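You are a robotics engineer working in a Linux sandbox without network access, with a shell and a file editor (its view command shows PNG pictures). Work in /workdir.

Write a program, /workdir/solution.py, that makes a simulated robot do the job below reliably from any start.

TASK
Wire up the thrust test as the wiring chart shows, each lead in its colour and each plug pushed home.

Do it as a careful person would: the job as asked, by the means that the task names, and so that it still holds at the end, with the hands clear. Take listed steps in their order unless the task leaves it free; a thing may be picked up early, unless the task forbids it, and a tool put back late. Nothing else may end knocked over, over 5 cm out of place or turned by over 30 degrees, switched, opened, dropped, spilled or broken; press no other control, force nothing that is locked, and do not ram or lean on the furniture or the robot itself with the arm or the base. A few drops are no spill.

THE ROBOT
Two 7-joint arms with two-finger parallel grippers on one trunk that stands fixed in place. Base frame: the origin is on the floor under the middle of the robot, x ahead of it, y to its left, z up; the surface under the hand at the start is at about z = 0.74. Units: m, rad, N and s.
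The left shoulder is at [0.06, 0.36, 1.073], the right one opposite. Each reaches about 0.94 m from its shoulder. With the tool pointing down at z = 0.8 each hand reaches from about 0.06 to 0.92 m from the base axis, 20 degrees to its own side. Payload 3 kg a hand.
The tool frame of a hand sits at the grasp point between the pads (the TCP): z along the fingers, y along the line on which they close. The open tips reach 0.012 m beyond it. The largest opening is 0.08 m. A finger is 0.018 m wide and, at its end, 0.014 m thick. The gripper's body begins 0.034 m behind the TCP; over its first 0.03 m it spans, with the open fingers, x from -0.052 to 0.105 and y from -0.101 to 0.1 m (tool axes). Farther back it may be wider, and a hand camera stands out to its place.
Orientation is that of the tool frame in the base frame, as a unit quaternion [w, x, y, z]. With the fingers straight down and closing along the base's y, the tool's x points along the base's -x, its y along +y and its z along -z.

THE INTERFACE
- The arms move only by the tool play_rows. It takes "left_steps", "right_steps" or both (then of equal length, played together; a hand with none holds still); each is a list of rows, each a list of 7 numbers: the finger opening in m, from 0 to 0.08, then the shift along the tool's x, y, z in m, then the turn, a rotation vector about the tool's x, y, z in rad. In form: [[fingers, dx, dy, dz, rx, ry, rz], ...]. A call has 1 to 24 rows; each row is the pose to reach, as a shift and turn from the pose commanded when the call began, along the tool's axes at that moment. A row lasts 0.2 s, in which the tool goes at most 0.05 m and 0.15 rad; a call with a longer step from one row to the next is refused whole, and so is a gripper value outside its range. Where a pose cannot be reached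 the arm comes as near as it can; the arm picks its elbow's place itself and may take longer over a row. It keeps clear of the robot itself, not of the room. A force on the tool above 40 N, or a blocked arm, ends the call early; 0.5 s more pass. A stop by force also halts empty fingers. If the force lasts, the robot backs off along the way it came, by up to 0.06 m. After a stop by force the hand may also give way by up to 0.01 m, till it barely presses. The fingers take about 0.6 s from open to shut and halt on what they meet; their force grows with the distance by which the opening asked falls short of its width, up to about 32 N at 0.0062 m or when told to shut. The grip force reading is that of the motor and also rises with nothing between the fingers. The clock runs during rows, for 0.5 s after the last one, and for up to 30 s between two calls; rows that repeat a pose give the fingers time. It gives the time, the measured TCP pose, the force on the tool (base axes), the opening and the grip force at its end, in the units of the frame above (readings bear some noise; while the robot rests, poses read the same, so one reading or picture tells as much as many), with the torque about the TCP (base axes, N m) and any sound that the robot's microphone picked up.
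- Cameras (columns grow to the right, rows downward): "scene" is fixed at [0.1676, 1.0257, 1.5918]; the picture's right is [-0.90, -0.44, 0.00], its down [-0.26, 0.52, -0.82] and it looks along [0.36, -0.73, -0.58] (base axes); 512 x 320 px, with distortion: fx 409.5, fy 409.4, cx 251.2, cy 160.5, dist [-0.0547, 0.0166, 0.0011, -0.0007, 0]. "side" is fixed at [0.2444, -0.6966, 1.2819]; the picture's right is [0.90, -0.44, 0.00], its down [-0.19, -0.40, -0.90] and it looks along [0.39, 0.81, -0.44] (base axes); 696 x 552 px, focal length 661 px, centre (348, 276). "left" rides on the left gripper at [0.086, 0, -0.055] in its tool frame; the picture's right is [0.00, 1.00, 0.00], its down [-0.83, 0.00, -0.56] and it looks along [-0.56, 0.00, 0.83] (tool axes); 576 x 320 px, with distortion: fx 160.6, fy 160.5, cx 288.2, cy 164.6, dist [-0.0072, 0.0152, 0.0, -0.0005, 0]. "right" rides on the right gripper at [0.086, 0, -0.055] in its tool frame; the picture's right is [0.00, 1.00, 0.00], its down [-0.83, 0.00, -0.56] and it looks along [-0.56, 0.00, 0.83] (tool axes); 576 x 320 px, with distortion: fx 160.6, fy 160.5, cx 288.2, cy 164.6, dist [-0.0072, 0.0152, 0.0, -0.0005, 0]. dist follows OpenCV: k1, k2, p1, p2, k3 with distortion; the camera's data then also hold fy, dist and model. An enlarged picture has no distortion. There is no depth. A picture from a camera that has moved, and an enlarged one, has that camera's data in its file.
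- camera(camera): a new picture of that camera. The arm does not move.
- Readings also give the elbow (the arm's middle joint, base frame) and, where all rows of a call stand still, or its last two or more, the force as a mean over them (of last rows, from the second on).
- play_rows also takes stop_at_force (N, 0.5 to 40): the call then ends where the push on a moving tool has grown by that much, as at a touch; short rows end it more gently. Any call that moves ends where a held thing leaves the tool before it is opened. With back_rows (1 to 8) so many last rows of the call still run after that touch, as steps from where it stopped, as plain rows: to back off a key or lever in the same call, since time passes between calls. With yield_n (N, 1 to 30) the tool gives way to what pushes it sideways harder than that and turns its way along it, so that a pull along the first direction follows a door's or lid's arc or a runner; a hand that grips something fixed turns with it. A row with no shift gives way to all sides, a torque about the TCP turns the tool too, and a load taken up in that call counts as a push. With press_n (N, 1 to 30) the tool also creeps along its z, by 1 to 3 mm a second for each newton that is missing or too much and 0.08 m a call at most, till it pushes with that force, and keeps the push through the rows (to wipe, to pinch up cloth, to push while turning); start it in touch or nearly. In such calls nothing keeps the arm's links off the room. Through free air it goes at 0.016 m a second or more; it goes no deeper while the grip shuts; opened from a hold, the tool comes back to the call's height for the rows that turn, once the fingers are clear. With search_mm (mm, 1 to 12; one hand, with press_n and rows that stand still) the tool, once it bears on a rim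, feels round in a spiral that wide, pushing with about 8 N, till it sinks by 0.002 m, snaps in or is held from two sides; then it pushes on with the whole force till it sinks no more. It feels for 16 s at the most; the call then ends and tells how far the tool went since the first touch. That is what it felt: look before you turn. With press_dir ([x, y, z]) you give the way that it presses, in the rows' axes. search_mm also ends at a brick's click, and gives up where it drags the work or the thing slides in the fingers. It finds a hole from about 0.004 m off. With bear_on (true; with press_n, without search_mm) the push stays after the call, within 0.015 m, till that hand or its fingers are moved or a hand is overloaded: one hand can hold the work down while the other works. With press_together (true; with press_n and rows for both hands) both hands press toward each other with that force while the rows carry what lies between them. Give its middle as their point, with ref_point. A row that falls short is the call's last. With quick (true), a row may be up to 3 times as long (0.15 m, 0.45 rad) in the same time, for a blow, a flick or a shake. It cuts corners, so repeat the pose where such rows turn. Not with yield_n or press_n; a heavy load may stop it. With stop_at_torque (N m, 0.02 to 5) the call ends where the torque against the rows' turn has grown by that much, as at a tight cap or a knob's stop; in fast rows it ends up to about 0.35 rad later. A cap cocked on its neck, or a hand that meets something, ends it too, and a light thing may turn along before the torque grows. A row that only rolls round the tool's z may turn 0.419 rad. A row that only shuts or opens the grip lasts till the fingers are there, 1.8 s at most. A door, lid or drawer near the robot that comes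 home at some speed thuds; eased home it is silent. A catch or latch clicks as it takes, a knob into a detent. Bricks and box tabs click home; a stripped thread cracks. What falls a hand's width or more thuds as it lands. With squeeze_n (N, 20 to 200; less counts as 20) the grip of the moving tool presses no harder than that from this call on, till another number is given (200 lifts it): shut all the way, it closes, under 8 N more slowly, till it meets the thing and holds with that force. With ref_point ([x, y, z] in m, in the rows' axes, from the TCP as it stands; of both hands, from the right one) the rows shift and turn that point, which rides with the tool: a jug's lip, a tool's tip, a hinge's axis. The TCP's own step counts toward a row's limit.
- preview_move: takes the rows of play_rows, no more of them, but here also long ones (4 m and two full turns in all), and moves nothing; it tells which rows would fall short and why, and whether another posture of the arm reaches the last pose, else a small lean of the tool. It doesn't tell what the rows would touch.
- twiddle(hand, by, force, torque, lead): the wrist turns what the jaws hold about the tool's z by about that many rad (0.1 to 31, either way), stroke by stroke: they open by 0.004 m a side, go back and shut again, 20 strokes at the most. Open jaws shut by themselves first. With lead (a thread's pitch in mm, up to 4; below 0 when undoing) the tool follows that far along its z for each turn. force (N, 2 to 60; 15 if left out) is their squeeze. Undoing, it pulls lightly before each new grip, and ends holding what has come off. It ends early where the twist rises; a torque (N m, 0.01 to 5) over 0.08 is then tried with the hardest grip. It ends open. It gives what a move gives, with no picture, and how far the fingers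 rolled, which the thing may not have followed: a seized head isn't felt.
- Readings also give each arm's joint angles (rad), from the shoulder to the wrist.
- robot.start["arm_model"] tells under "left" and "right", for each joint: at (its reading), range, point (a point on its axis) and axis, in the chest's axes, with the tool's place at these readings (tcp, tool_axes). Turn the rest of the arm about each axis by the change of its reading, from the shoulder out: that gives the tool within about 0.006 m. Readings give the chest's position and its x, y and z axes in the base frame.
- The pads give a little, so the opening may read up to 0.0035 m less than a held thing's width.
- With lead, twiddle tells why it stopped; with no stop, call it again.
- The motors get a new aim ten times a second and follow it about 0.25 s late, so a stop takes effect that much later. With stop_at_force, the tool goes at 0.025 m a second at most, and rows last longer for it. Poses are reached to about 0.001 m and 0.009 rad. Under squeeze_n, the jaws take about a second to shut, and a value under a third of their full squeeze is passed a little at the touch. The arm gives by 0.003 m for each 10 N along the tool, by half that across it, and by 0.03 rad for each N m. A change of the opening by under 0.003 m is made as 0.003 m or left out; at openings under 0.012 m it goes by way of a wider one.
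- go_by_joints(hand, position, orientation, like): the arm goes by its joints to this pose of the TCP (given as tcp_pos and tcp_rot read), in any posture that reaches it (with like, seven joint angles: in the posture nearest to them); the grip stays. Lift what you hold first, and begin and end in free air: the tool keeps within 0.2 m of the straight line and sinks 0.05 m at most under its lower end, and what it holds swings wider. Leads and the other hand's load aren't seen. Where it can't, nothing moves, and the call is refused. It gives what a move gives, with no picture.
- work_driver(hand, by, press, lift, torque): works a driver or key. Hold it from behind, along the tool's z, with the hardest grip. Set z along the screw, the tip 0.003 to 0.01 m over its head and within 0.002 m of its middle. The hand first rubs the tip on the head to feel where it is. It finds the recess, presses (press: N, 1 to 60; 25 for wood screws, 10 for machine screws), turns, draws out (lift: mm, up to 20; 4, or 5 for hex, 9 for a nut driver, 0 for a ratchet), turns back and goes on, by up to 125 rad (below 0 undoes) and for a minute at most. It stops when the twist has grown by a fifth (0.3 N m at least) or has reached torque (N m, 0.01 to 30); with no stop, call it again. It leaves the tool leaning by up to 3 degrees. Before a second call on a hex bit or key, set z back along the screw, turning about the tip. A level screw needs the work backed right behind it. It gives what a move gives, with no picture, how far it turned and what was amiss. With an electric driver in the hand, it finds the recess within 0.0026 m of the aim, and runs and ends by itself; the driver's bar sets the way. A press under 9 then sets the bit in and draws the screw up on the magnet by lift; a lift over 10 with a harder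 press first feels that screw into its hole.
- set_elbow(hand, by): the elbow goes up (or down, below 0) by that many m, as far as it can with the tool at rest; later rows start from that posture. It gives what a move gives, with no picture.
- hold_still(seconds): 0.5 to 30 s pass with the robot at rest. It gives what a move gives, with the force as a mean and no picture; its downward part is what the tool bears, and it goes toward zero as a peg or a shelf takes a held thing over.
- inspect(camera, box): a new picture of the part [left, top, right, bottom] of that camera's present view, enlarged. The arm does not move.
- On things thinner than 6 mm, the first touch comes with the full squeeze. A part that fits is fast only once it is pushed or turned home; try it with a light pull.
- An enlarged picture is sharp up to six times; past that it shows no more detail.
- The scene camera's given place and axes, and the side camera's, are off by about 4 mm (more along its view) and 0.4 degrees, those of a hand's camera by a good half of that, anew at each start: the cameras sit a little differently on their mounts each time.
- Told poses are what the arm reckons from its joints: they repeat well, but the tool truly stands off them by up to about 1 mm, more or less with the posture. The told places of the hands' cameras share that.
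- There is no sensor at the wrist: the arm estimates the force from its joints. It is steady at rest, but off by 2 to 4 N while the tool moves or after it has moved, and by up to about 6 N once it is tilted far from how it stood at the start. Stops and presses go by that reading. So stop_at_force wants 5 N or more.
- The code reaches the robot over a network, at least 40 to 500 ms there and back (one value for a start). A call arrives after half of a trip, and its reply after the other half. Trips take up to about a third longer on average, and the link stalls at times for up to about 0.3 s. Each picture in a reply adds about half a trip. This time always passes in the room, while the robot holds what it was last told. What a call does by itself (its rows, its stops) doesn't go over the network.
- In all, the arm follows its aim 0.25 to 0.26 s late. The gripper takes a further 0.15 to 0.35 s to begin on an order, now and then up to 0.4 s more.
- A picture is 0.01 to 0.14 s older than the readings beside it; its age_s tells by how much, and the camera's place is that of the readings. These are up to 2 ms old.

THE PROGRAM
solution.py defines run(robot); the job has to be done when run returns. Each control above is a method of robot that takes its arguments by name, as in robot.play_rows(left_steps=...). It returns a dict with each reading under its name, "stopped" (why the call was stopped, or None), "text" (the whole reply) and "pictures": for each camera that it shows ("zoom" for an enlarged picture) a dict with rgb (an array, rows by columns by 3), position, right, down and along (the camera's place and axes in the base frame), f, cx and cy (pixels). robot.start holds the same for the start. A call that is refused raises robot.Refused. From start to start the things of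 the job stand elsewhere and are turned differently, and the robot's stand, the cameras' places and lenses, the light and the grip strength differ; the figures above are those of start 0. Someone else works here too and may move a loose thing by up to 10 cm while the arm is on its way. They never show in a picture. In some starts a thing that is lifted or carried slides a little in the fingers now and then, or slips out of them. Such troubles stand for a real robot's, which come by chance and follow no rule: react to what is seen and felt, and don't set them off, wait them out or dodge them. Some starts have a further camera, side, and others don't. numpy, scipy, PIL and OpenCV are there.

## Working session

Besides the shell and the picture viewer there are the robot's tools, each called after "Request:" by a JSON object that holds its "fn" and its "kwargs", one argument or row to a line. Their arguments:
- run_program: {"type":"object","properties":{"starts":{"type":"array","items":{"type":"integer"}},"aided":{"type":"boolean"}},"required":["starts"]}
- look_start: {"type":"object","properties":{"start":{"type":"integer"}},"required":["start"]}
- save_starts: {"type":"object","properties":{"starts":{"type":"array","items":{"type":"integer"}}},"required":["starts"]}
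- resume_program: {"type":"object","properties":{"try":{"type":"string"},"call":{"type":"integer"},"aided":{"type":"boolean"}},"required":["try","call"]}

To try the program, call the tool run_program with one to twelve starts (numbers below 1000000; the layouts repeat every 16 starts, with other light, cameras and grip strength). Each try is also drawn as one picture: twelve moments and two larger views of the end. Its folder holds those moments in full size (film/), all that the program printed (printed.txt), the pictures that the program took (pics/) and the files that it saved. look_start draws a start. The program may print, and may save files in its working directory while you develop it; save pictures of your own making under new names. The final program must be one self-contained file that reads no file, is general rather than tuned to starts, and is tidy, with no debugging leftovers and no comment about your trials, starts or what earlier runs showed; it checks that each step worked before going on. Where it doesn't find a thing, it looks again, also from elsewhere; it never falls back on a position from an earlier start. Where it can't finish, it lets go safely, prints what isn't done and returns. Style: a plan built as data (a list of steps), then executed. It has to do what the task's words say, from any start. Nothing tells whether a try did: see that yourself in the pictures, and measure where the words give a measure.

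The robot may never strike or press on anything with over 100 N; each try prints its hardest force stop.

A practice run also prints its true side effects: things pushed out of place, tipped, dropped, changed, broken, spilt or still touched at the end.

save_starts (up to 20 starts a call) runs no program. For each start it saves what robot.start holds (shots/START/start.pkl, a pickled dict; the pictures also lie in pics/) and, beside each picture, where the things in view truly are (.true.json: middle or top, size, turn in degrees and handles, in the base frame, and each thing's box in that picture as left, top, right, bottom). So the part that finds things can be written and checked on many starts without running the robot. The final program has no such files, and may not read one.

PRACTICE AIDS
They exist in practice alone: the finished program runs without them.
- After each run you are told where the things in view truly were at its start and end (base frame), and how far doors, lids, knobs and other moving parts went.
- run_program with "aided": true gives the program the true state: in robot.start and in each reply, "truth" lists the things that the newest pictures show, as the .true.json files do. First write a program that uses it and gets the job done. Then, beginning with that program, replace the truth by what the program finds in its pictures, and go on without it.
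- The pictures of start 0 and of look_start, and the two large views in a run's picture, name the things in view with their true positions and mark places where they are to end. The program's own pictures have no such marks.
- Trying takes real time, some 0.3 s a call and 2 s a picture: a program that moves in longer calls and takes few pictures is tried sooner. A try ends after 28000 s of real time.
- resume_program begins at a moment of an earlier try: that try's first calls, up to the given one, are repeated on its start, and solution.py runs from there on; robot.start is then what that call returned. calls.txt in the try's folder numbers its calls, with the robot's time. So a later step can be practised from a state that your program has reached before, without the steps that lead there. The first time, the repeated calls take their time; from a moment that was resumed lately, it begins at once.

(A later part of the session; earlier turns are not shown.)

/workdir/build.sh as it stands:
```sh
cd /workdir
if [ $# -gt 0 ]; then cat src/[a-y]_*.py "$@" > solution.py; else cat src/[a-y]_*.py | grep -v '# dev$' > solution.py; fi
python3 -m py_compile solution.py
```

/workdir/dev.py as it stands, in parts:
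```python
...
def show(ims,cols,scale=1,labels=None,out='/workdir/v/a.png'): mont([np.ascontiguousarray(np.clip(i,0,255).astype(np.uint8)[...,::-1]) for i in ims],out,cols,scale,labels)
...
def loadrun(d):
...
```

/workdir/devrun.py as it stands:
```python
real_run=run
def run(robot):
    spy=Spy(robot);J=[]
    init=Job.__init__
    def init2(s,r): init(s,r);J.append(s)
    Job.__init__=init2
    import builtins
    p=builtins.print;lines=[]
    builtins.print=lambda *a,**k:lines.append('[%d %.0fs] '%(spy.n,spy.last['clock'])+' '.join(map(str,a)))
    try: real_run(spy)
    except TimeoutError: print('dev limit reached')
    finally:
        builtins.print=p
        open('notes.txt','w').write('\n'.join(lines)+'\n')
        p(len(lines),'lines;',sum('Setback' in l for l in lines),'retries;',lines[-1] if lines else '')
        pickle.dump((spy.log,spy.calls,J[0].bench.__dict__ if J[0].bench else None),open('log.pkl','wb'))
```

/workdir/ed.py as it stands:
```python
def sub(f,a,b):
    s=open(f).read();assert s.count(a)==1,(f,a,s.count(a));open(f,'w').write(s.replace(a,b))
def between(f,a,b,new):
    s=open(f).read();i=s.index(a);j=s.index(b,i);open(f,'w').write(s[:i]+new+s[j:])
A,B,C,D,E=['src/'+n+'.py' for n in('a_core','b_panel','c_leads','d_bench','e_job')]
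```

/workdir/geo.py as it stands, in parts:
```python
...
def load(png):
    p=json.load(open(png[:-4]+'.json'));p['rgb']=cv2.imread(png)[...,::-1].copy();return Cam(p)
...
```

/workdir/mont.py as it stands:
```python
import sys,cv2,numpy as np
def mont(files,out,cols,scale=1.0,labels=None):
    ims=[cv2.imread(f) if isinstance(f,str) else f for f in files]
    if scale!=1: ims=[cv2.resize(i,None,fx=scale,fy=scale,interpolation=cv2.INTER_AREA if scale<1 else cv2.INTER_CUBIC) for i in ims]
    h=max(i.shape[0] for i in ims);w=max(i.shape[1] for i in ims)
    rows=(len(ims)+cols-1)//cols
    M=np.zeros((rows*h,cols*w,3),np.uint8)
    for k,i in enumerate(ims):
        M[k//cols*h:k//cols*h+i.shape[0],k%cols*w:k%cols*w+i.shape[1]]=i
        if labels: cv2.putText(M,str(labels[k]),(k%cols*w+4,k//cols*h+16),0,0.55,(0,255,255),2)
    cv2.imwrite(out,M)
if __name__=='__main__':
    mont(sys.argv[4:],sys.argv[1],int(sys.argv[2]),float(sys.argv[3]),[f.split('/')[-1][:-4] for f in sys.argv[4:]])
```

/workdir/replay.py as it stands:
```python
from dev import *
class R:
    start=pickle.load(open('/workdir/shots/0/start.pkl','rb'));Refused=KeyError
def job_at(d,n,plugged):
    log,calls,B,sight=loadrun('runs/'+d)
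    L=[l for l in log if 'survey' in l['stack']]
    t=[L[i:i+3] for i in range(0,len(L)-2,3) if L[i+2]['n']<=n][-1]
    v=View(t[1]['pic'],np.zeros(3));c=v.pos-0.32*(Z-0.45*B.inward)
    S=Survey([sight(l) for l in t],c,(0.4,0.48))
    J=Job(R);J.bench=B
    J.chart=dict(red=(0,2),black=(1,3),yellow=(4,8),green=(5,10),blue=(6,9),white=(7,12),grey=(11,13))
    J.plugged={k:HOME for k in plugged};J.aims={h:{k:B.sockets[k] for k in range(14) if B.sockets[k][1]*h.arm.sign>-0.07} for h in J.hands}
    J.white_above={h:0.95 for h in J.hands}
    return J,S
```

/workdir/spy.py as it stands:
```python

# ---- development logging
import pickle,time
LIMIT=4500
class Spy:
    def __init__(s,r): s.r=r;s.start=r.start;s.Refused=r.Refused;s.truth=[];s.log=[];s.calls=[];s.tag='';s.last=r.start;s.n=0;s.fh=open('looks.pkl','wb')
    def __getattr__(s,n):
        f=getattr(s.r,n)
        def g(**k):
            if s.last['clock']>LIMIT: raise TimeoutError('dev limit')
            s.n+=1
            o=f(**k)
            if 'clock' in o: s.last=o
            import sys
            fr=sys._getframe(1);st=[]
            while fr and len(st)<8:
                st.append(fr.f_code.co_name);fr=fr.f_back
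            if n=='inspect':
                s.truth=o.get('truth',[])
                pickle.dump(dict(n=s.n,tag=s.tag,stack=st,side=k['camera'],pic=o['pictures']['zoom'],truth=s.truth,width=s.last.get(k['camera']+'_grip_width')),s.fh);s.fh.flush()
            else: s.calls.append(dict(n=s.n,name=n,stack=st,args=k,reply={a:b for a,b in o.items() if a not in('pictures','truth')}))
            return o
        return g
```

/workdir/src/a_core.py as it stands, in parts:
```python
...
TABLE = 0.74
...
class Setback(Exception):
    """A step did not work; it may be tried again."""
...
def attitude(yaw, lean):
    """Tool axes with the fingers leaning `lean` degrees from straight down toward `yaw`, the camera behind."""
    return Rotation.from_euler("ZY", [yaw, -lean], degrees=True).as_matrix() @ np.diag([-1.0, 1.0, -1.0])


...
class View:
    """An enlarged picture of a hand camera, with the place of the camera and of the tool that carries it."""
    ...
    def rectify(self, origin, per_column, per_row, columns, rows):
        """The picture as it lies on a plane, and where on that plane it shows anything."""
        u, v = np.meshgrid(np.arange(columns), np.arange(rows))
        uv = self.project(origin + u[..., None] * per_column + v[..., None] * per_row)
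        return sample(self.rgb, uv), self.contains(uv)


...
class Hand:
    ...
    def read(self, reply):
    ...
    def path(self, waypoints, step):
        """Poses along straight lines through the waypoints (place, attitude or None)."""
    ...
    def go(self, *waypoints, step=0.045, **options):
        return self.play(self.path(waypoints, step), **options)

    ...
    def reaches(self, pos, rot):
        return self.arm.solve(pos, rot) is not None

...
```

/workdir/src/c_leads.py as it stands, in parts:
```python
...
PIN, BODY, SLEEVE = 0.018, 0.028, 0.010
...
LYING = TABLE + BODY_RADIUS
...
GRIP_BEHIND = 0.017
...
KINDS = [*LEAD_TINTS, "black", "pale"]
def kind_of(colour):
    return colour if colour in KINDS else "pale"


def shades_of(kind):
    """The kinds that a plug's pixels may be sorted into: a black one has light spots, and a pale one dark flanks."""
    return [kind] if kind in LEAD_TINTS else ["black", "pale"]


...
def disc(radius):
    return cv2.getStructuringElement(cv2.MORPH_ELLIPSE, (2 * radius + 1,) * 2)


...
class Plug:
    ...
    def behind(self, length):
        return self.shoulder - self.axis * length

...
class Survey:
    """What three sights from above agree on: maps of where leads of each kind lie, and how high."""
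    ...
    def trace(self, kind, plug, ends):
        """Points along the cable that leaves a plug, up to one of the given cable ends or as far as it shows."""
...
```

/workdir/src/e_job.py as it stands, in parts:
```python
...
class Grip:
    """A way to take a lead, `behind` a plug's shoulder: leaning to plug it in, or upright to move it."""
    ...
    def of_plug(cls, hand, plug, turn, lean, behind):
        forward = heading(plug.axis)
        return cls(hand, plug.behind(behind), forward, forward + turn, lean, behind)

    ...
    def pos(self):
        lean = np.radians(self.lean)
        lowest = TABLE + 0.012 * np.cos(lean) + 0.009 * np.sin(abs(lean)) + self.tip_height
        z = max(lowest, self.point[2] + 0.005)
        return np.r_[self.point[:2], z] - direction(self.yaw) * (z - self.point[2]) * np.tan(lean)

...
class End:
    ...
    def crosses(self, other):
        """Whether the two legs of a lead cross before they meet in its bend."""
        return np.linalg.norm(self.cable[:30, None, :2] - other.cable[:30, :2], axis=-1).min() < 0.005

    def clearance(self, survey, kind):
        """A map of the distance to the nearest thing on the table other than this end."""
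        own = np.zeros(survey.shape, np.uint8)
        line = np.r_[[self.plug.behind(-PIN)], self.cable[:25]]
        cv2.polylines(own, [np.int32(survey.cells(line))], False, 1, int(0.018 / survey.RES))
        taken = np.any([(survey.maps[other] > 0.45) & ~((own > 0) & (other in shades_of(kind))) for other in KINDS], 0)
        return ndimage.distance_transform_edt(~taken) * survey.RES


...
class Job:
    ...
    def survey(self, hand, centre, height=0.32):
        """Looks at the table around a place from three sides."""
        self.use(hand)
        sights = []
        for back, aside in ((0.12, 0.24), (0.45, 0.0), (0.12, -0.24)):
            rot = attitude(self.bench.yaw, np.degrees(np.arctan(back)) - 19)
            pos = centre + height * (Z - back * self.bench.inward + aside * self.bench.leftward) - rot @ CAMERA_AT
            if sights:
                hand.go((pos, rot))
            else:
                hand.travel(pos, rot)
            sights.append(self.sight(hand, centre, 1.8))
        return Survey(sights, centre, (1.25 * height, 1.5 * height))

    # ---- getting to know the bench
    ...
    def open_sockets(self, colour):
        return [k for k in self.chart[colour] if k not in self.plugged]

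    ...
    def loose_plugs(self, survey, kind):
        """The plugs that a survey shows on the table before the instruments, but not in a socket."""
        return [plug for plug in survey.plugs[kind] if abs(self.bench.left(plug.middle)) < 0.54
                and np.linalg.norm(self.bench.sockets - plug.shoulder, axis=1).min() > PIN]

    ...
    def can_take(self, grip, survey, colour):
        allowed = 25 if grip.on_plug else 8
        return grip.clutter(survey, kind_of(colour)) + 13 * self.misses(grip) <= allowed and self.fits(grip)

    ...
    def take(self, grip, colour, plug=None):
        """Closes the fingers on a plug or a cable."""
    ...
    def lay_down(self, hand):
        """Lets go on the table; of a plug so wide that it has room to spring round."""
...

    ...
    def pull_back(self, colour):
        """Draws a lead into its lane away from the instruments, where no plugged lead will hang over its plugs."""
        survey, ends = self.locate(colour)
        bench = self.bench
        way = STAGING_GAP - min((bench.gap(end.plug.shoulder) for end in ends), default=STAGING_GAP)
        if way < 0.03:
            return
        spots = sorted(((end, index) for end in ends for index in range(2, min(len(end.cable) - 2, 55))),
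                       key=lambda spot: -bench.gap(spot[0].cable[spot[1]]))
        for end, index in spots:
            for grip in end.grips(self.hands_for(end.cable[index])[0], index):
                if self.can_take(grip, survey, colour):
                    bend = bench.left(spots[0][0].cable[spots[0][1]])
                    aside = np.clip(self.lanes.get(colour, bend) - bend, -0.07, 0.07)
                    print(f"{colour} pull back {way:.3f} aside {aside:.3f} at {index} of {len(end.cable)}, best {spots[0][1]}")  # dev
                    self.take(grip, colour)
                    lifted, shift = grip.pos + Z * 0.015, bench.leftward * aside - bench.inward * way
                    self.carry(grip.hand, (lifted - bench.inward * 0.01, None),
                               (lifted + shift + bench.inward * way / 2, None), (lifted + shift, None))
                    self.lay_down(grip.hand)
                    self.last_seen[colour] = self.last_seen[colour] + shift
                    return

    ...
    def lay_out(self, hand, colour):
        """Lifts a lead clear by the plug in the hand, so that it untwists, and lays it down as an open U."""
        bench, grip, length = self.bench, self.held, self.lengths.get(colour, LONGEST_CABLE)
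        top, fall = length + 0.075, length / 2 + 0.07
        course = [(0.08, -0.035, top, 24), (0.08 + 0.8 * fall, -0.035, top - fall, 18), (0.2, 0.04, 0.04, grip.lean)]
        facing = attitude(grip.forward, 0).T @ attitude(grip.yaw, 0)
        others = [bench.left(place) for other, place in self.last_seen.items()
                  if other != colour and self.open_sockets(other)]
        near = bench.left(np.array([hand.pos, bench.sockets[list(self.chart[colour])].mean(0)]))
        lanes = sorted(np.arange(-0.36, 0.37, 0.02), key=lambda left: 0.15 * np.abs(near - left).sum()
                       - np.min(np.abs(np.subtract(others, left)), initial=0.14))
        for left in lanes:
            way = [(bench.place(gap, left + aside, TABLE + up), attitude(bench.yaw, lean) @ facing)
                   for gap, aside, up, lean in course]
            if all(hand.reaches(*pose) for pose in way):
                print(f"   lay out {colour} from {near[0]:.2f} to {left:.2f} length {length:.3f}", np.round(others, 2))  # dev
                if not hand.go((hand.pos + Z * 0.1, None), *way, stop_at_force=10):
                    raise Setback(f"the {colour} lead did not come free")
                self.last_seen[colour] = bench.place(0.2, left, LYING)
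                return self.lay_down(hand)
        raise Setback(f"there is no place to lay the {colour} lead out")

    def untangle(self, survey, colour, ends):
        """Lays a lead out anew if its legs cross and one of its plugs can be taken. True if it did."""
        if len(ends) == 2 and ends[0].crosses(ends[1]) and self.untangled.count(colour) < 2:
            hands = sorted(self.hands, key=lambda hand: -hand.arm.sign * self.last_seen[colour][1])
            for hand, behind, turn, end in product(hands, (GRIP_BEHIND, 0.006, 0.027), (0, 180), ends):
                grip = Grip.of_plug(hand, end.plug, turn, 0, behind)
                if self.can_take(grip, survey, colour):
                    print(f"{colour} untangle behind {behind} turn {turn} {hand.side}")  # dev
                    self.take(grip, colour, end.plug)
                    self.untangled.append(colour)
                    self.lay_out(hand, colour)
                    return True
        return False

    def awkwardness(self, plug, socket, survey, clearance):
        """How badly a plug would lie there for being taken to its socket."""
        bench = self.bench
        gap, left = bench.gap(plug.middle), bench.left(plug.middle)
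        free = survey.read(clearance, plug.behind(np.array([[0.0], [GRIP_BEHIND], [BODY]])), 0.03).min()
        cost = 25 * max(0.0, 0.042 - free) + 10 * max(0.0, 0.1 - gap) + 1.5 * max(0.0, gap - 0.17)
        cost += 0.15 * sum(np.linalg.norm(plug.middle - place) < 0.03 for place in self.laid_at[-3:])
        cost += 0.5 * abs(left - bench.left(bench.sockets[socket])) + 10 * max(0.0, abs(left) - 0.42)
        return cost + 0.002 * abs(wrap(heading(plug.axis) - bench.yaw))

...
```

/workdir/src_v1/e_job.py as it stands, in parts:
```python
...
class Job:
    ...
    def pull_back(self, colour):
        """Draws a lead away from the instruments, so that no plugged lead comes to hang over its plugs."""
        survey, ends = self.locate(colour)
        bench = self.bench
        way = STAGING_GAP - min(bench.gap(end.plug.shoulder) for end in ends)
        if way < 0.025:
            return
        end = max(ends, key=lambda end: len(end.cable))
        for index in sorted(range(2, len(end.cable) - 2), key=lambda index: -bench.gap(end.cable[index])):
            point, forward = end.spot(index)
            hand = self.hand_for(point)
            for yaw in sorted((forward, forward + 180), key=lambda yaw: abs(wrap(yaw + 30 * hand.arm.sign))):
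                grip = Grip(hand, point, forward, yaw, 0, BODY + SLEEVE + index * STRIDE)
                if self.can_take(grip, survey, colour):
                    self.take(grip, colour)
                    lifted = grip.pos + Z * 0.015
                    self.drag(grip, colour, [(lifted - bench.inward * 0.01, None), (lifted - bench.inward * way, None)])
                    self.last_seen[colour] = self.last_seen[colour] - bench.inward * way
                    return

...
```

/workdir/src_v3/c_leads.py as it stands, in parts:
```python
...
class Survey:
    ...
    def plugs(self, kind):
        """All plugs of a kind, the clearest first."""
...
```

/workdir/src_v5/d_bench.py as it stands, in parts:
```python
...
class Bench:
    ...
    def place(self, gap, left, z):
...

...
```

View /workdir/v/a.png

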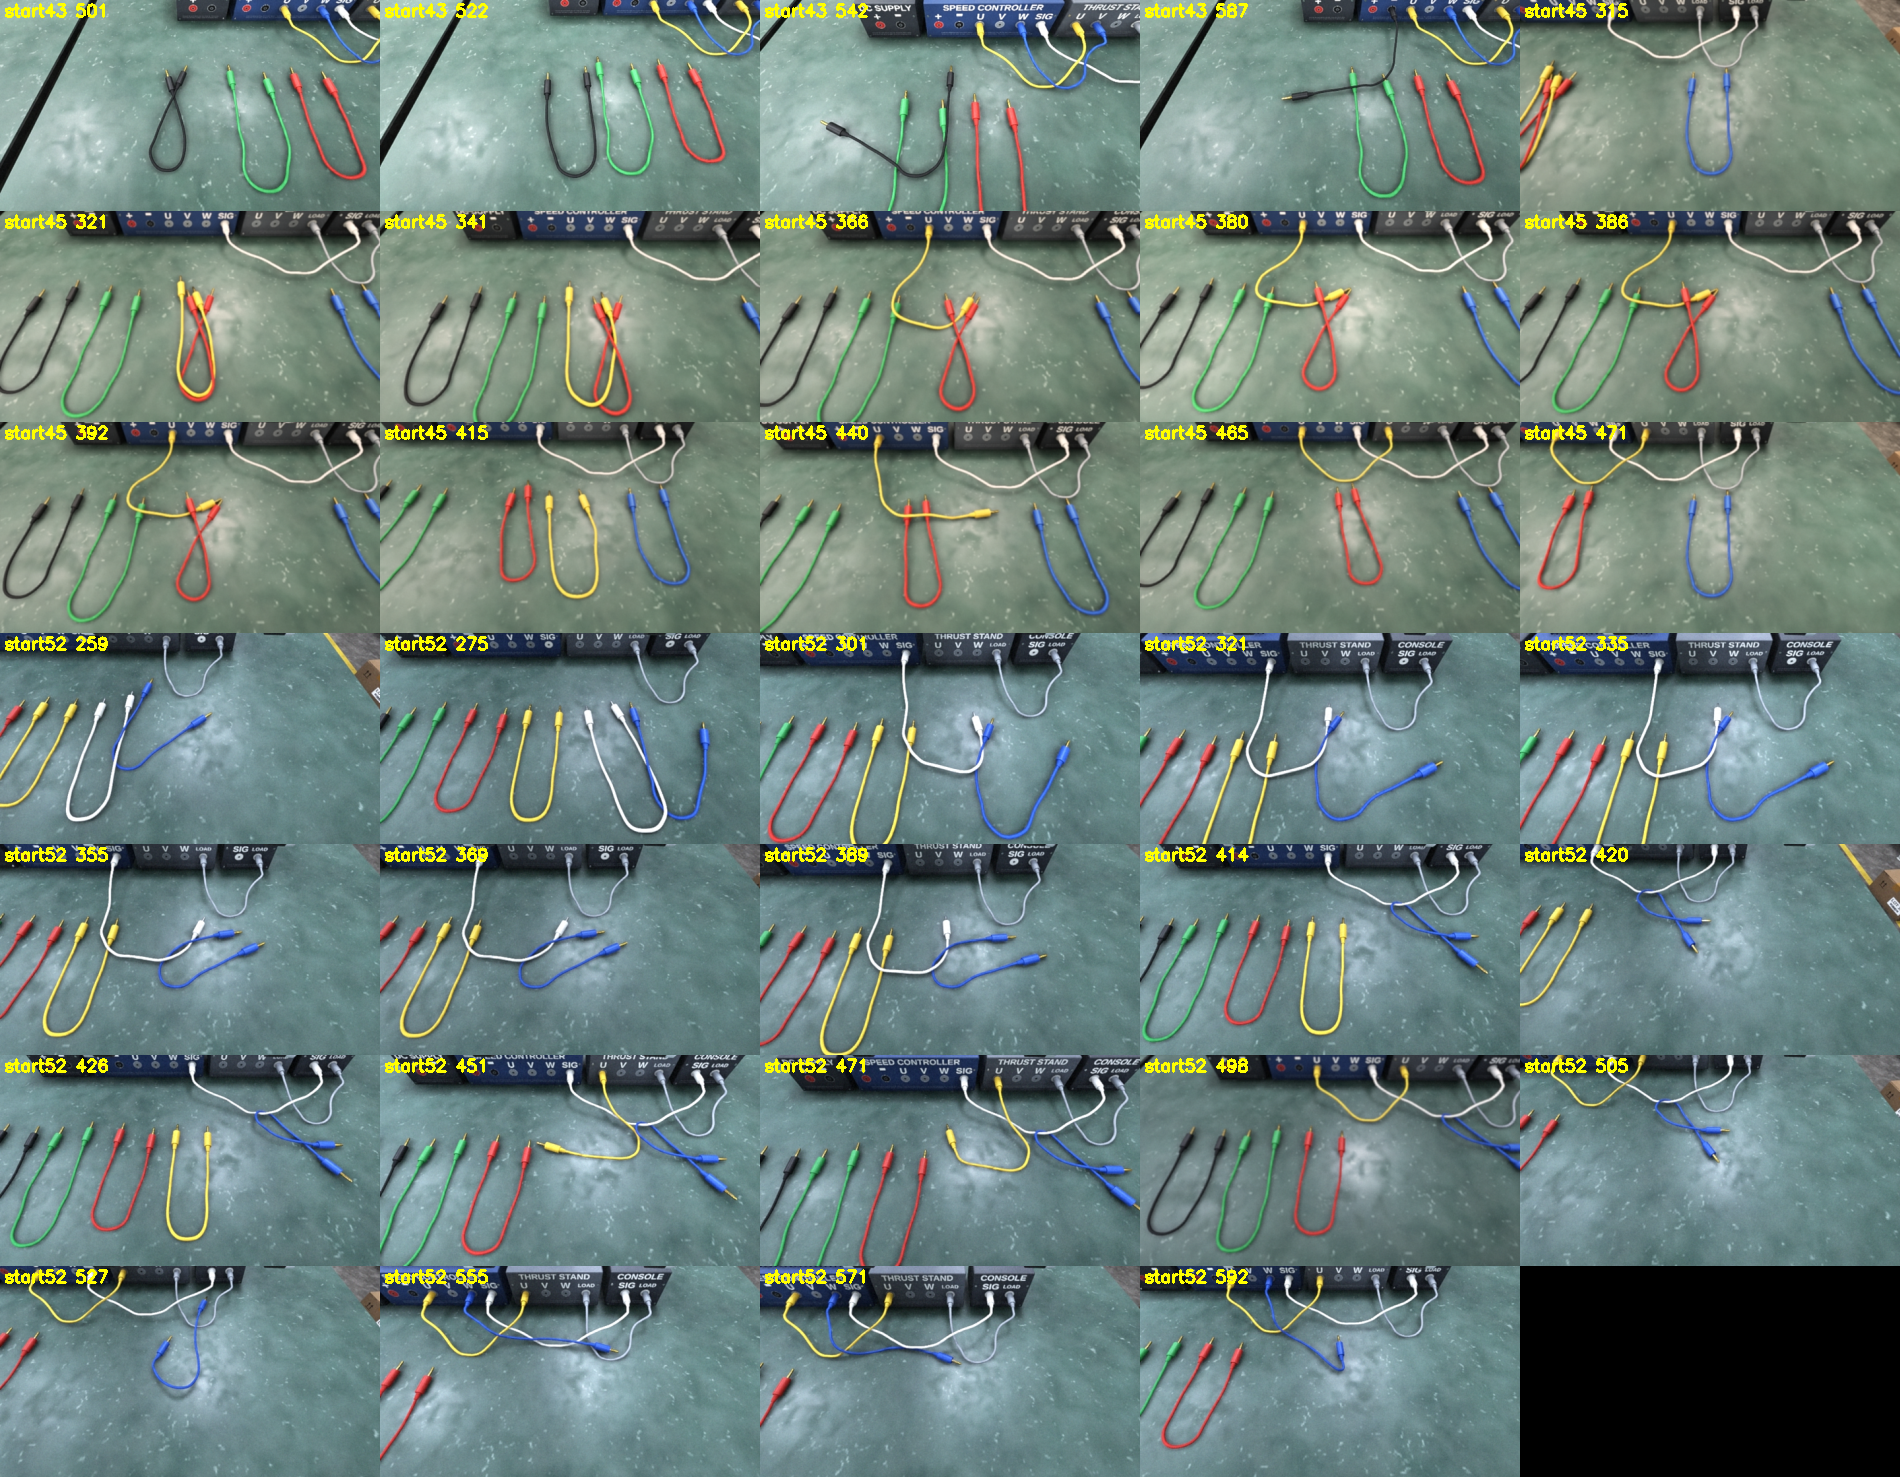

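```bash
cd /workdir && cat > t48.py <<'E'
import pickle,sys,numpy as np
for d in sys.argv[1:]:
    calls=pickle.load(open(d+'/log.pkl','rb'))[1]
    for c in calls:
        r=c['reply'];s=str(r.get('stopped'))
        side='left' if 'left_steps' in c['args'] else 'right'
        if r.get('stopped') and not any(k in c['stack'][:5] for k in('enter',)) or 'unplug' in c['stack'] and 'shift' in c['stack']:
            print(d[5:],c['n'],[k for k in c['stack'] if k not in('play','go','g')][:3],s[:110],np.round(r[side+'_ft_force']),np.round(r[side+'_tcp_pos'],3),r.get('heard'))
E
python3 t48.py runs/019_*; cat t41.py
```

```text
019_start43 280 ['push', 'carry_in', 'advance'] stopped in row 13 (left hand): the force on the tool changed by as much as was asked; the commanded pose now l [ 3. -2. -1.] [0.737 0.037 0.788] None
019_start43 559 ['push', 'carry_in', 'advance'] stopped in row 7 (left hand): the force on the tool changed by as much as was asked; the commanded pose now li [-1.  1. -1.] [0.732 0.209 0.786] None
019_start43 560 ['push', 'carry_in', 'advance'] stopped in row 14 (left hand): the force on the tool changed by as much as was asked; the commanded pose now l [-2.  2. -1.] [0.737 0.209 0.787] None
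019_start43 624 ['push', 'carry_in', 'advance'] stopped in row 12 (left hand): the force on the tool changed by as much as was asked; the commanded pose now l [-2.  1. -2.] [0.738 0.333 0.788] None
019_start43 655 ['push', 'carry_in', 'advance'] stopped in row 11 (left hand): the force on the tool changed by as much as was asked; the commanded pose now l [ 1. -2. -1.] [0.736 0.376 0.788] None
019_start45 149 ['take', 'pull_back', 'carry_out'] stopped in row 5 (left hand): the force on the tool passed its limit at 40 N (the readings are from after the  [-0. -2.  1.] [0.473 0.361 0.752] None
019_start45 403 ['shift', 'unplug', 'start_over'] None [-0. -0.  2.] [0.709 0.267 0.786] pop
019_start45 513 ['push', 'carry_in', 'advance'] stopped in row 14 (left hand): the force on the tool changed by as much as was asked; the commanded pose now l [-1.  1. -0.] [0.734 0.022 0.788] None
019_start45 515 ['push', 'carry_in', 'advance'] stopped in row 8 (left hand): the force on the tool passed its limit at 42 N (the readings are from after the  [-6.  2.  3.] [0.739 0.022 0.788] None
019_start45 584 ['push', 'carry_in', 'advance'] stopped in row 9 (left hand): the force on the tool changed by as much as was asked; the commanded pose now li [-0.  0.  0.] [0.736 0.434 0.788] None
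019_start45 586 ['push', 'carry_in', 'advance'] stopped in row 9 (left hand): the force on the tool passed its limit at 42 N (the readings are from after the  [-6. -2.  3.] [0.739 0.434 0.788] None
019_start50 347 ['push', 'carry_in', 'advance'] stopped in row 8 (left hand): the force on the tool changed by as much as was asked; the commanded pose now li [ 1.  0. -0.] [0.785 0.014 0.788] None
019_start50 477 ['push', 'carry_in', 'advance'] stopped in row 8 (left hand): the force on the tool changed by as much as was asked; the commanded pose now li [ 2.  1. -1.] [0.782 0.259 0.788] None
019_start50 478 ['push', 'carry_in', 'advance'] stopped in row 10 (left hand): the force on the tool changed by as much as was asked; the commanded pose now l [ 1.  2. -2.] [0.784 0.259 0.788] None
019_start50 524 ['push', 'carry_in', 'advance'] stopped in row 12 (left hand): the force on the tool changed by as much as was asked; the commanded pose now l [ 3.  0. -1.] [0.784 0.383 0.788] None
019_start52 203 ['push', 'carry_in', 'advance'] stopped in row 9 (right hand): the force on the tool changed by as much as was asked; the commanded pose now l [ 1.  2. -0.] [ 0.782 -0.215  0.788] None
019_start52 562 ['carry', 'rearrange', 'advance'] stopped in row 3 (right hand): the force on the tool changed by as much as was asked; the commanded pose now l [6. 3. 0.] [0.703 0.007 0.773] None
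019_start52 563 ['lay_down', 'rearrange', 'advance'] stopped in row 1 (right hand): the force on the tool changed by as much as was asked; the commanded pose now l [4. 2. 3.] [0.706 0.007 0.762] None
019_start52 635 ['push', 'carry_in', 'advance'] stopped in row 8 (left hand): the force on the tool changed by as much as was asked; the commanded pose now li [-3.  1. -1.] [0.786 0.16  0.788] None
019_start52 660 ['push', 'carry_in', 'advance'] stopped in row 13 (left hand): the force on the tool changed by as much as was asked; the commanded pose now l [-4. -0.  1.] [0.785 0.284 0.787] None
019_start52 662 ['push', 'carry_in', 'advance'] stopped in row 8 (left hand): the force on the tool passed its limit at 42 N (the readings are from after the  [-10.  -1.   3.] [0.79  0.284 0.787] None
019_start52 797 ['push', 'carry_in', 'advance'] stopped in row 10 (left hand): the force on the tool changed by as much as was asked; the commanded pose now l [-4.  2.  3.] [0.785 0.074 0.788] None
# all surveys before a lead's first plug goes in: do its legs meet?
from dev import *
import re,os
ims=[];lab=[];orig=Survey.find_plugs
for d in sys.argv[1:]:
    if not os.path.exists(d+'/notes.txt') or not os.path.exists(d+'/log.pkl'): continue
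    log,calls,B,sight=loadrun(d)
    L=[l for l in log if 'survey' in l['stack']]
    T={L[i+2]['n']:L[i:i+3] for i in range(0,len(L)-2,3)}
    done=set();cur=None;todo={}
    for line in open(d+'/notes.txt'):
        m=re.match(r'\[(\d+) .*\] (\w+) -> ',line)
        if m:
            cur=m.group(2)
            if cur not in done: todo[int(m.group(1))]=cur
        if ' push ' in line: done.add(cur)
    for n,c in todo.items():
        if n not in T: continue
        t=T[n];kind=kind_of(c)
        Survey.find_plugs=lambda s,k: orig(s,k) if k==kind else []
        v=View(t[1]['pic'],np.zeros(3));S=Survey([sight(l) for l in t],v.pos-0.32*(Z-0.45*B.inward),(0.4,0.48))
        P=[p for p in S.plugs[kind] if np.linalg.norm(B.sockets-p.shoulder,axis=1).min()>PIN]
        if c=='grey': P=sorted(P,key=S.whiteness)
        P=P[:2]
        if len(P)<2: continue
        tr=[S.trace(kind,p,[q.behind(BODY+SLEEVE)]) for p,q in(P,P[::-1])]
        D=np.linalg.norm(tr[0][:30,None,:2]-tr[1][:30,:2],axis=-1)
        if D.min()<0.012:
            print(d,n,c,round(D.min()*1000,1),np.unravel_index(D.argmin(),D.shape),flush=True)
            V=View(t[1]['pic'],np.zeros(3));m=(P[0].middle+P[1].middle)/2
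            o=m+B.inward*0.05+B.leftward*0.11;o[2]=TABLE+0.003
            ims.append(V.rectify(o,-B.leftward*0.001,-B.inward*0.001,220,280)[0]);lab.append('%s %d %.1f'%(d[-11:].replace('start',''),n,D.min()*1000))
show(ims,8,1,lab)
```

```bash
cd /workdir && cat > t49.py <<'E'
# first surveys of each lead's wiring: does another lead lie across it?
from dev import *
import re,os
ims=[];lab=[];orig=Survey.find_plugs
for d in sys.argv[2:]:
    if not os.path.exists(d+'/notes.txt') or not os.path.exists(d+'/log.pkl'): continue
    log,calls,B,sight=loadrun(d)
    L=[l for l in log if 'survey' in l['stack']]
    T={L[i+2]['n']:L[i:i+3] for i in range(0,len(L)-2,3)}
    todo={}
    for line in open(d+'/notes.txt'):
        m=re.match(r'\[(\d+) .*\] (\w+) (->|untangle) ',line)
        if m and m[2] not in todo: todo[m[2]]=int(m[1])
    out=[]
    for c,n in todo.items():
        if n not in T: continue
        t=T[n];kind=kind_of(c)
        Survey.find_plugs=lambda s,k: orig(s,k) if k==kind else []
        v=View(t[1]['pic'],np.zeros(3));S=Survey([sight(l) for l in t],v.pos-0.32*(Z-0.45*B.inward),(0.4,0.48))
        P=[p for p in S.plugs[kind] if np.linalg.norm(B.sockets-p.shoulder,axis=1).min()>PIN]
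        if c=='grey': P=sorted(P,key=S.whiteness)
        P=P[:2]
        if len(P)<2: continue
        tr=[S.trace(kind,p,[q.behind(BODY+SLEEVE)]) for p,q in(P,P[::-1])]
        others=np.max([S.maps[o] for o in KINDS if o not in shades_of(kind)],0)
        pts=np.concatenate([np.r_[p.back,x[:45]] for p,x in zip(P,tr)])
        dist=ndimage.distance_transform_edt(others<0.6)*S.RES
        near=S.read(dist,pts,0.03)
        out.append('%s %.1f/%d'%(c,near.min()*1000,(near<0.006).sum()))
        if near.min()<0.008:
            V=View(t[1]['pic'],np.zeros(3));m=(P[0].middle+P[1].middle)/2
            o=m+B.inward*0.05+B.leftward*0.11;o[2]=TABLE+0.003
            ims.append(V.rectify(o,-B.leftward*0.001,-B.inward*0.001,220,280)[0]);lab.append('%s %s %.1f %d'%(d[5:].replace('start',''),c[:3],near.min()*1000,(near<0.006).sum()))
    print(d,out,flush=True)
pickle.dump((ims,lab),open(sys.argv[1],'wb'))
E
(python3 t49.py p1.pkl runs/019_* runs/017_start3[0134] > o1.txt 2>&1 &) ; python3 t49.py p2.pkl runs/016_start2[256789] runs/015_start5 runs/013_start0 > o2.txt 2>&1; sleep 15; cat o1.txt o2.txt; python3 - <<'E'
from dev import *
a,b=[pickle.load(open(f,'rb')) for f in('p1.pkl','p2.pkl')];show(a[0]+b[0],8,1.1,a[1]+b[1])
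E
```

```text
runs/019_start43 ['grey 30.3/0', 'white 31.3/0', 'yellow 56.4/0', 'blue 18.2/0', 'black 84.3/0', 'red 43.2/0', 'green 14.5/0']
runs/019_start45 ['grey 63.5/0', 'white 50.5/0', 'yellow 0.2/44', 'blue 22.3/0', 'black 50.2/0', 'red 29.1/0', 'green 14.1/0']
runs/019_start50 ['grey 58.6/0', 'white 38.6/0', 'yellow 40.3/0', 'blue 25.4/0', 'black 49.1/0', 'red 16.4/0', 'green 10.9/0']
runs/019_start52 ['grey 40.4/0', 'white 0.0/24', 'yellow 39.0/0', 'blue 0.0/14', 'black 34.5/0', 'red 46.3/0', 'green 13.1/0']
runs/017_start30 ['grey 76.5/0', 'white 29.4/0', 'yellow 11.4/0', 'blue 27.8/0', 'black 53.9/0', 'red 49.7/0', 'green 17.1/0']
runs/017_start31 ['grey 0.0/18', 'white 26.9/0', 'yellow 46.6/0', 'black 35.9/0', 'red 37.6/0', 'green 18.2/0']
runs/017_start33 ['grey 82.3/0', 'white 33.6/0', 'yellow 30.9/0', 'blue 31.9/0', 'black 0.0/20', 'red 40.7/0', 'green 10.8/0']
runs/017_start34 ['grey 55.5/0', 'white 38.2/0', 'yellow 43.9/0', 'blue 14.9/0', 'black 49.3/0', 'red 52.1/0', 'green 12.6/0']
runs/016_start22 ['grey 71.8/0', 'white 28.5/0', 'yellow 53.1/0', 'blue 50.1/0', 'black 32.6/0', 'red 40.4/0', 'green 14.7/0']
runs/016_start25 ['grey 57.6/0', 'white 29.8/0', 'yellow 27.8/0', 'blue 12.8/0', 'black 41.6/0', 'red 26.6/0', 'green 12.0/0']
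runs/016_start26 ['grey 35.5/0', 'white 29.3/0', 'yellow 0.3/16', 'blue 25.6/0', 'black 54.7/0', 'red 0.0/37', 'green 12.2/0']
runs/016_start27 ['grey 28.0/0', 'white 30.8/0', 'yellow 56.0/0', 'blue 18.8/0', 'black 84.5/0', 'red 43.3/0', 'green 12.0/0']
runs/016_start28 ['grey 40.3/0', 'white 33.4/0', 'yellow 55.8/0', 'blue 18.4/0', 'black 79.3/0', 'red 4.8/2', 'green 50.5/0']
runs/016_start29 ['grey 58.3/0', 'white 48.7/0', 'yellow 0.0/59', 'blue 19.5/0', 'black 51.1/0', 'red 43.5/0', 'green 14.1/0']
runs/015_start5 ['grey 0.0/9', 'white 32.5/0', 'yellow 59.8/0', 'blue 8.9/0', 'black 37.7/0', 'red 13.7/0', 'green 12.8/0']
runs/013_start0 ['grey 74.9/0', 'white 34.5/0', 'yellow 38.2/0', 'blue 17.0/0', 'black 33.8/0', 'red 4.1/15', 'green 0.0/17']
```

View /workdir/v/a.png

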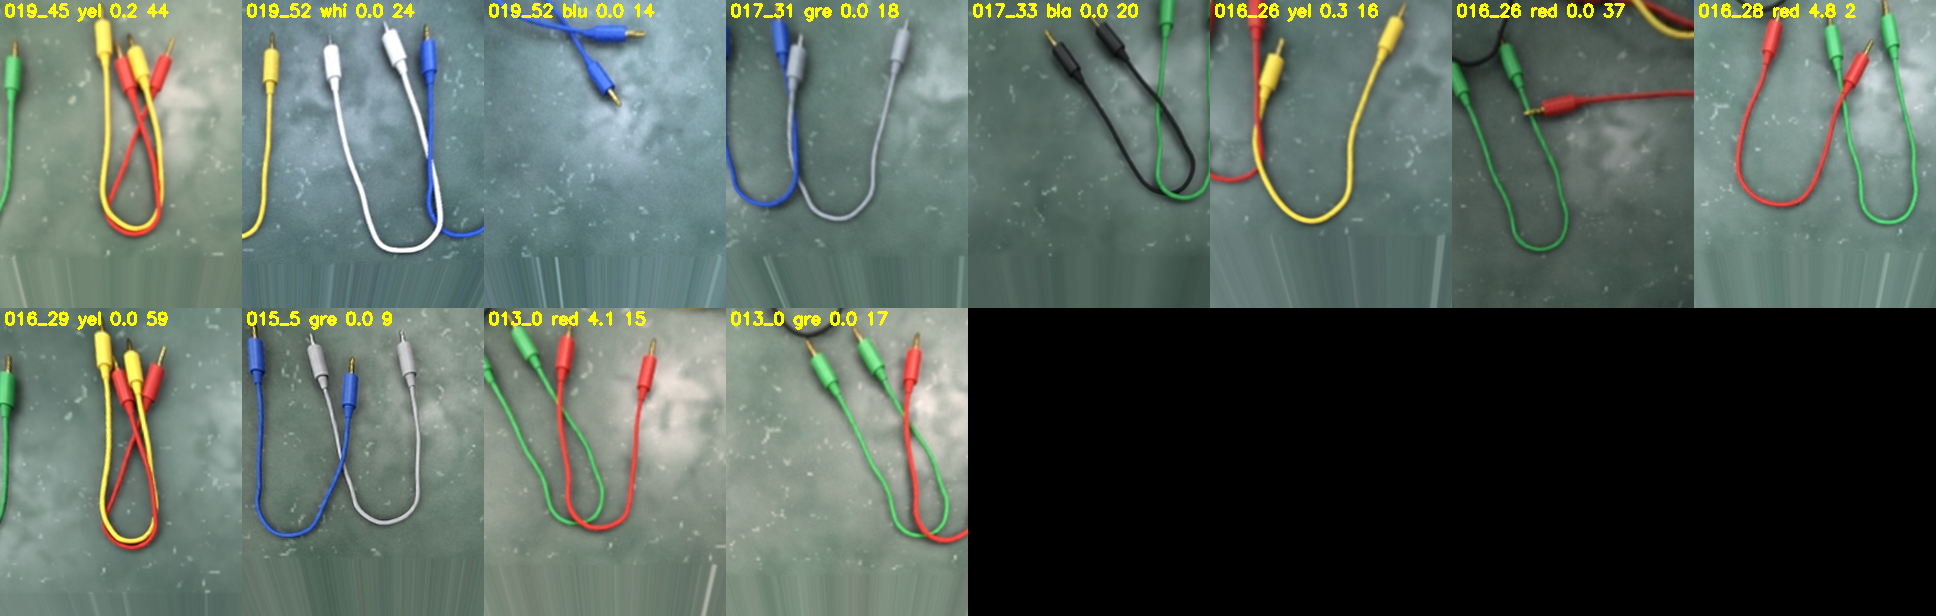

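```bash
cd /workdir && cat > e5.py <<'E'
from ed import *
sub(E,'''    def clearance(self, survey, kind):
''','''    def overlaid(self, survey, kind):
        """At how many points another lead lies across this end."""
        others = np.max([survey.maps[other] for other in KINDS if other not in shades_of(kind)], 0)
        return np.sum(survey.read(cv2.dilate(others, disc(1)), np.r_[self.plug.back, self.cable[:45]]) > 0.6)

    def clearance(self, survey, kind):
''')
between(E,'''    def untangle(''','''    def awkwardness(''','''    def untangle(self, survey, colour, ends):
        """Lays a loose lead out anew if its legs cross or another lies across it. True if it did."""
        ends = sorted(ends, key=lambda end: end.overlaid(survey, kind_of(colour)))
        if len(ends) < 2 or self.untangled.count(colour) > 1:
            return False
        if ends[0].crosses(ends[1]) or ends[1].overlaid(survey, kind_of(colour)):
            hands = sorted(self.hands, key=lambda hand: -hand.arm.sign * self.last_seen[colour][1])
            for hand, behind, turn, end in product(hands, (GRIP_BEHIND, 0.006, 0.027), (0, 180), ends):
                grip = Grip.of_plug(hand, end.plug, turn, 0, behind)
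                if self.can_take(grip, survey, colour):
                    print(f"{colour} untangle behind {behind} turn {turn} {hand.side}", ends[0].crosses(ends[1]), [end.overlaid(survey, kind_of(colour)) for end in ends])  # dev
                    self.take(grip, colour, end.plug)
                    self.untangled.append(colour)
                    self.lay_out(hand, colour)
                    return True
        return False

''')
between(E,'''        course = [(0.08, -0.035, top, 24)''','''        facing = ''','''        course = [(0.12, -0.035, top + 0.07, 28), (0.09, -0.035, top, 24), (0.09 + 0.8 * fall, -0.035, top - fall, 18),
                  (0.205, 0.04, 0.04, grip.lean)]
''')
sub(E,'''        return Survey(sights, centre, (1.25 * height, 1.5 * height))
''','''        survey = Survey(sights, centre, (1.25 * height, 1.5 * height))
        for colour in self.last_seen:
            plugs = self.loose_plugs(survey, colour) if colour in KINDS else []
            if len(plugs) == len(self.open_sockets(colour)) == 2:
                self.last_seen[colour] = (plugs[0].middle + plugs[1].middle) / 2
        return survey
''')
sub(E,"self.last_seen[colour] = self.last_seen[colour] + shift","self.last_seen[colour] = self.last_seen[colour] - bench.inward * way")
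E
PYTHONPATH=. python3 e5.py; cat > t47.py <<'E'
# reach of the lay-out course
from replay import *
J,S=job_at('017_start36',503,[11,13,7,12,4,8]);B=J.bench
for dx in (0,-0.05):
  for hand in J.hands:
    for yaw,lean in ((0,0),(180,0),(0,18)):
      for length in (0.28,0.37):
        top, fall = length + 0.075, length / 2 + 0.07
        course = [(0.12, -0.035, top + 0.07, 28), (0.09, -0.035, top, 24), (0.09 + 0.8 * fall, -0.035, top - fall, 18),(0.205, 0.04, 0.04, lean)]
        facing=attitude(33,0).T@attitude(33+yaw,0)
        ok=[l for l in np.arange(-0.36,0.37,0.04) if all(hand.reaches(B.place(g,l+a,TABLE+u)+X*dx,attitude(0,le)@facing) for g,a,u,le in course)]
        print(dx,hand.side,yaw,lean,length,np.round(ok[:1]+ok[-1:],2),len(ok))
E
python3 t47.py; python3 - <<'E'
import pickle,glob,numpy as np
for d in ['013_start0','017_start33','017_start34','016_start19','017_start36','015_start5','016_start22','013_start7','017_start24','016_start25','016_start26','016_start27','016_start28','016_start29','017_start30','017_start31']:
    s=np.array(pickle.load(open('runs/'+d+'/log.pkl','rb'))[2]['sockets']);print(d,s.mean(0).round(3),end='; ')
E
```

```text
0 left 0 0 0.28 [-0.12  0.36] 13
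0 left 0 0 0.37 [-0.04  0.36] 11
0 left 180 0 0.28 [-0.12  0.36] 13
0 left 180 0 0.37 [-0.04  0.36] 11
0 left 0 18 0.28 [-0.12  0.32] 11
0 left 0 18 0.37 [-0.04  0.32] 9
0 right 0 0 0.28 [-0.36  0.16] 14
0 right 0 0 0.37 [-0.36  0.16] 14
0 right 180 0 0.28 [-0.36  0.16] 14
0 right 180 0 0.37 [-0.36  0.16] 14
0 right 0 18 0.28 [-0.36  0.2 ] 15
0 right 0 18 0.37 [-0.36  0.16] 14
-0.05 left 0 0 0.28 [-0.16  0.36] 14
-0.05 left 0 0 0.37 [-0.12  0.36] 13
-0.05 left 180 0 0.28 [-0.16  0.36] 14
-0.05 left 180 0 0.37 [-0.12  0.36] 13
-0.05 left 0 18 0.28 [-0.16  0.36] 14
-0.05 left 0 18 0.37 [-0.12  0.36] 13
-0.05 right 0 0 0.28 [-0.36  0.2 ] 15
-0.05 right 0 0 0.37 [-0.36  0.2 ] 15
-0.05 right 180 0 0.28 [-0.36  0.2 ] 15
-0.05 right 180 0 0.37 [-0.36  0.2 ] 15
-0.05 right 0 18 0.28 [-0.36  0.24] 16
-0.05 right 0 18 0.37 [-0.36  0.2 ] 15
013_start0 [0.759 0.096 0.78 ]; 017_start33 [0.76  0.095 0.78 ]; 017_start34 [0.809 0.095 0.779]; 016_start19 [0.81  0.045 0.779]; 017_start36 [ 0.81  -0.005  0.78 ]; 015_start5 [0.81  0.046 0.78 ]; 016_start22 [0.761 0.094 0.781]; 013_start7 [0.76  0.095 0.78 ]; 017_start24 [0.76  0.045 0.78 ]; 016_start25 [0.76  0.045 0.781]; 016_start26 [0.76  0.045 0.78 ]; 016_start27 [0.76  0.045 0.781]; 016_start28 [0.76  0.045 0.781]; 016_start29 [0.759 0.144 0.779]; 017_start30 [0.76  0.094 0.78 ]; 017_start31 [0.81  0.045 0.78 ]; 
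```

```bash
cd /workdir && cat > e6.py <<'E'
from ed import *
between(E,'''    def lay_out(''','''    def untangle(''','''    def way_over(self, grip, course, cost):
        """Poses for a held plug along a course of (gap, aside, height, lean), in the cheapest lane within reach."""
        bench, facing = self.bench, attitude(grip.forward, 0).T @ attitude(grip.yaw, 0)
        for left in sorted(np.arange(-0.36, 0.37, 0.02), key=cost):
            way = [(bench.place(gap, left + aside, TABLE + up), attitude(bench.yaw, lean) @ facing)
                   for gap, aside, up, lean in course]
            if all(grip.hand.reaches(*pose) for pose in way):
                print(f"   lane {left:.2f}")  # dev
                return way
        raise Setback("there is no place to lay a lead out")

    def lay_out(self, hand, colour):
        """Lifts a lead clear by the plug in the hand, so that it untwists, and lays it down as an open U."""
        bench, grip, length = self.bench, self.held, self.lengths.get(colour, LONGEST_CABLE)
        top, fall = length + 0.075, length / 2 + 0.07
        course = [(0.12, -0.035, top + 0.07, 28), (0.09, -0.035, top, 24),
                  (0.09 + 0.8 * fall, -0.035, top - fall, 18), (0.205, 0.04, 0.04, grip.lean)]
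        here, goal = bench.left(hand.pos), bench.left(bench.sockets[list(self.chart[colour])].mean(0))
        others = np.array([bench.left(place) for other, place in self.last_seen.items()
                           if other != colour and self.open_sockets(other)])
        print(f"   lay out {colour} from {here:.2f} length {length:.3f}", np.round(others, 2))  # dev
        up = self.way_over(grip, course[:1], lambda left: abs(left - 0.035 - here))
        down = self.way_over(grip, course, lambda left: 0.1 * abs(left - goal) - abs(left - others).min(initial=0.14))
        if not hand.go((hand.pos + Z * 0.1, None), *up, *down, stop_at_force=10):
            raise Setback(f"the {colour} lead did not come free")
        self.last_seen[colour] = np.r_[hand.pos[:2], LYING]
        self.lay_down(hand)

''')
E
PYTHONPATH=. python3 e6.py; awk 'length>120 && !/# dev$/' src/*.py; bash build.sh spy.py devrun.py
```

```text
(no output)
```

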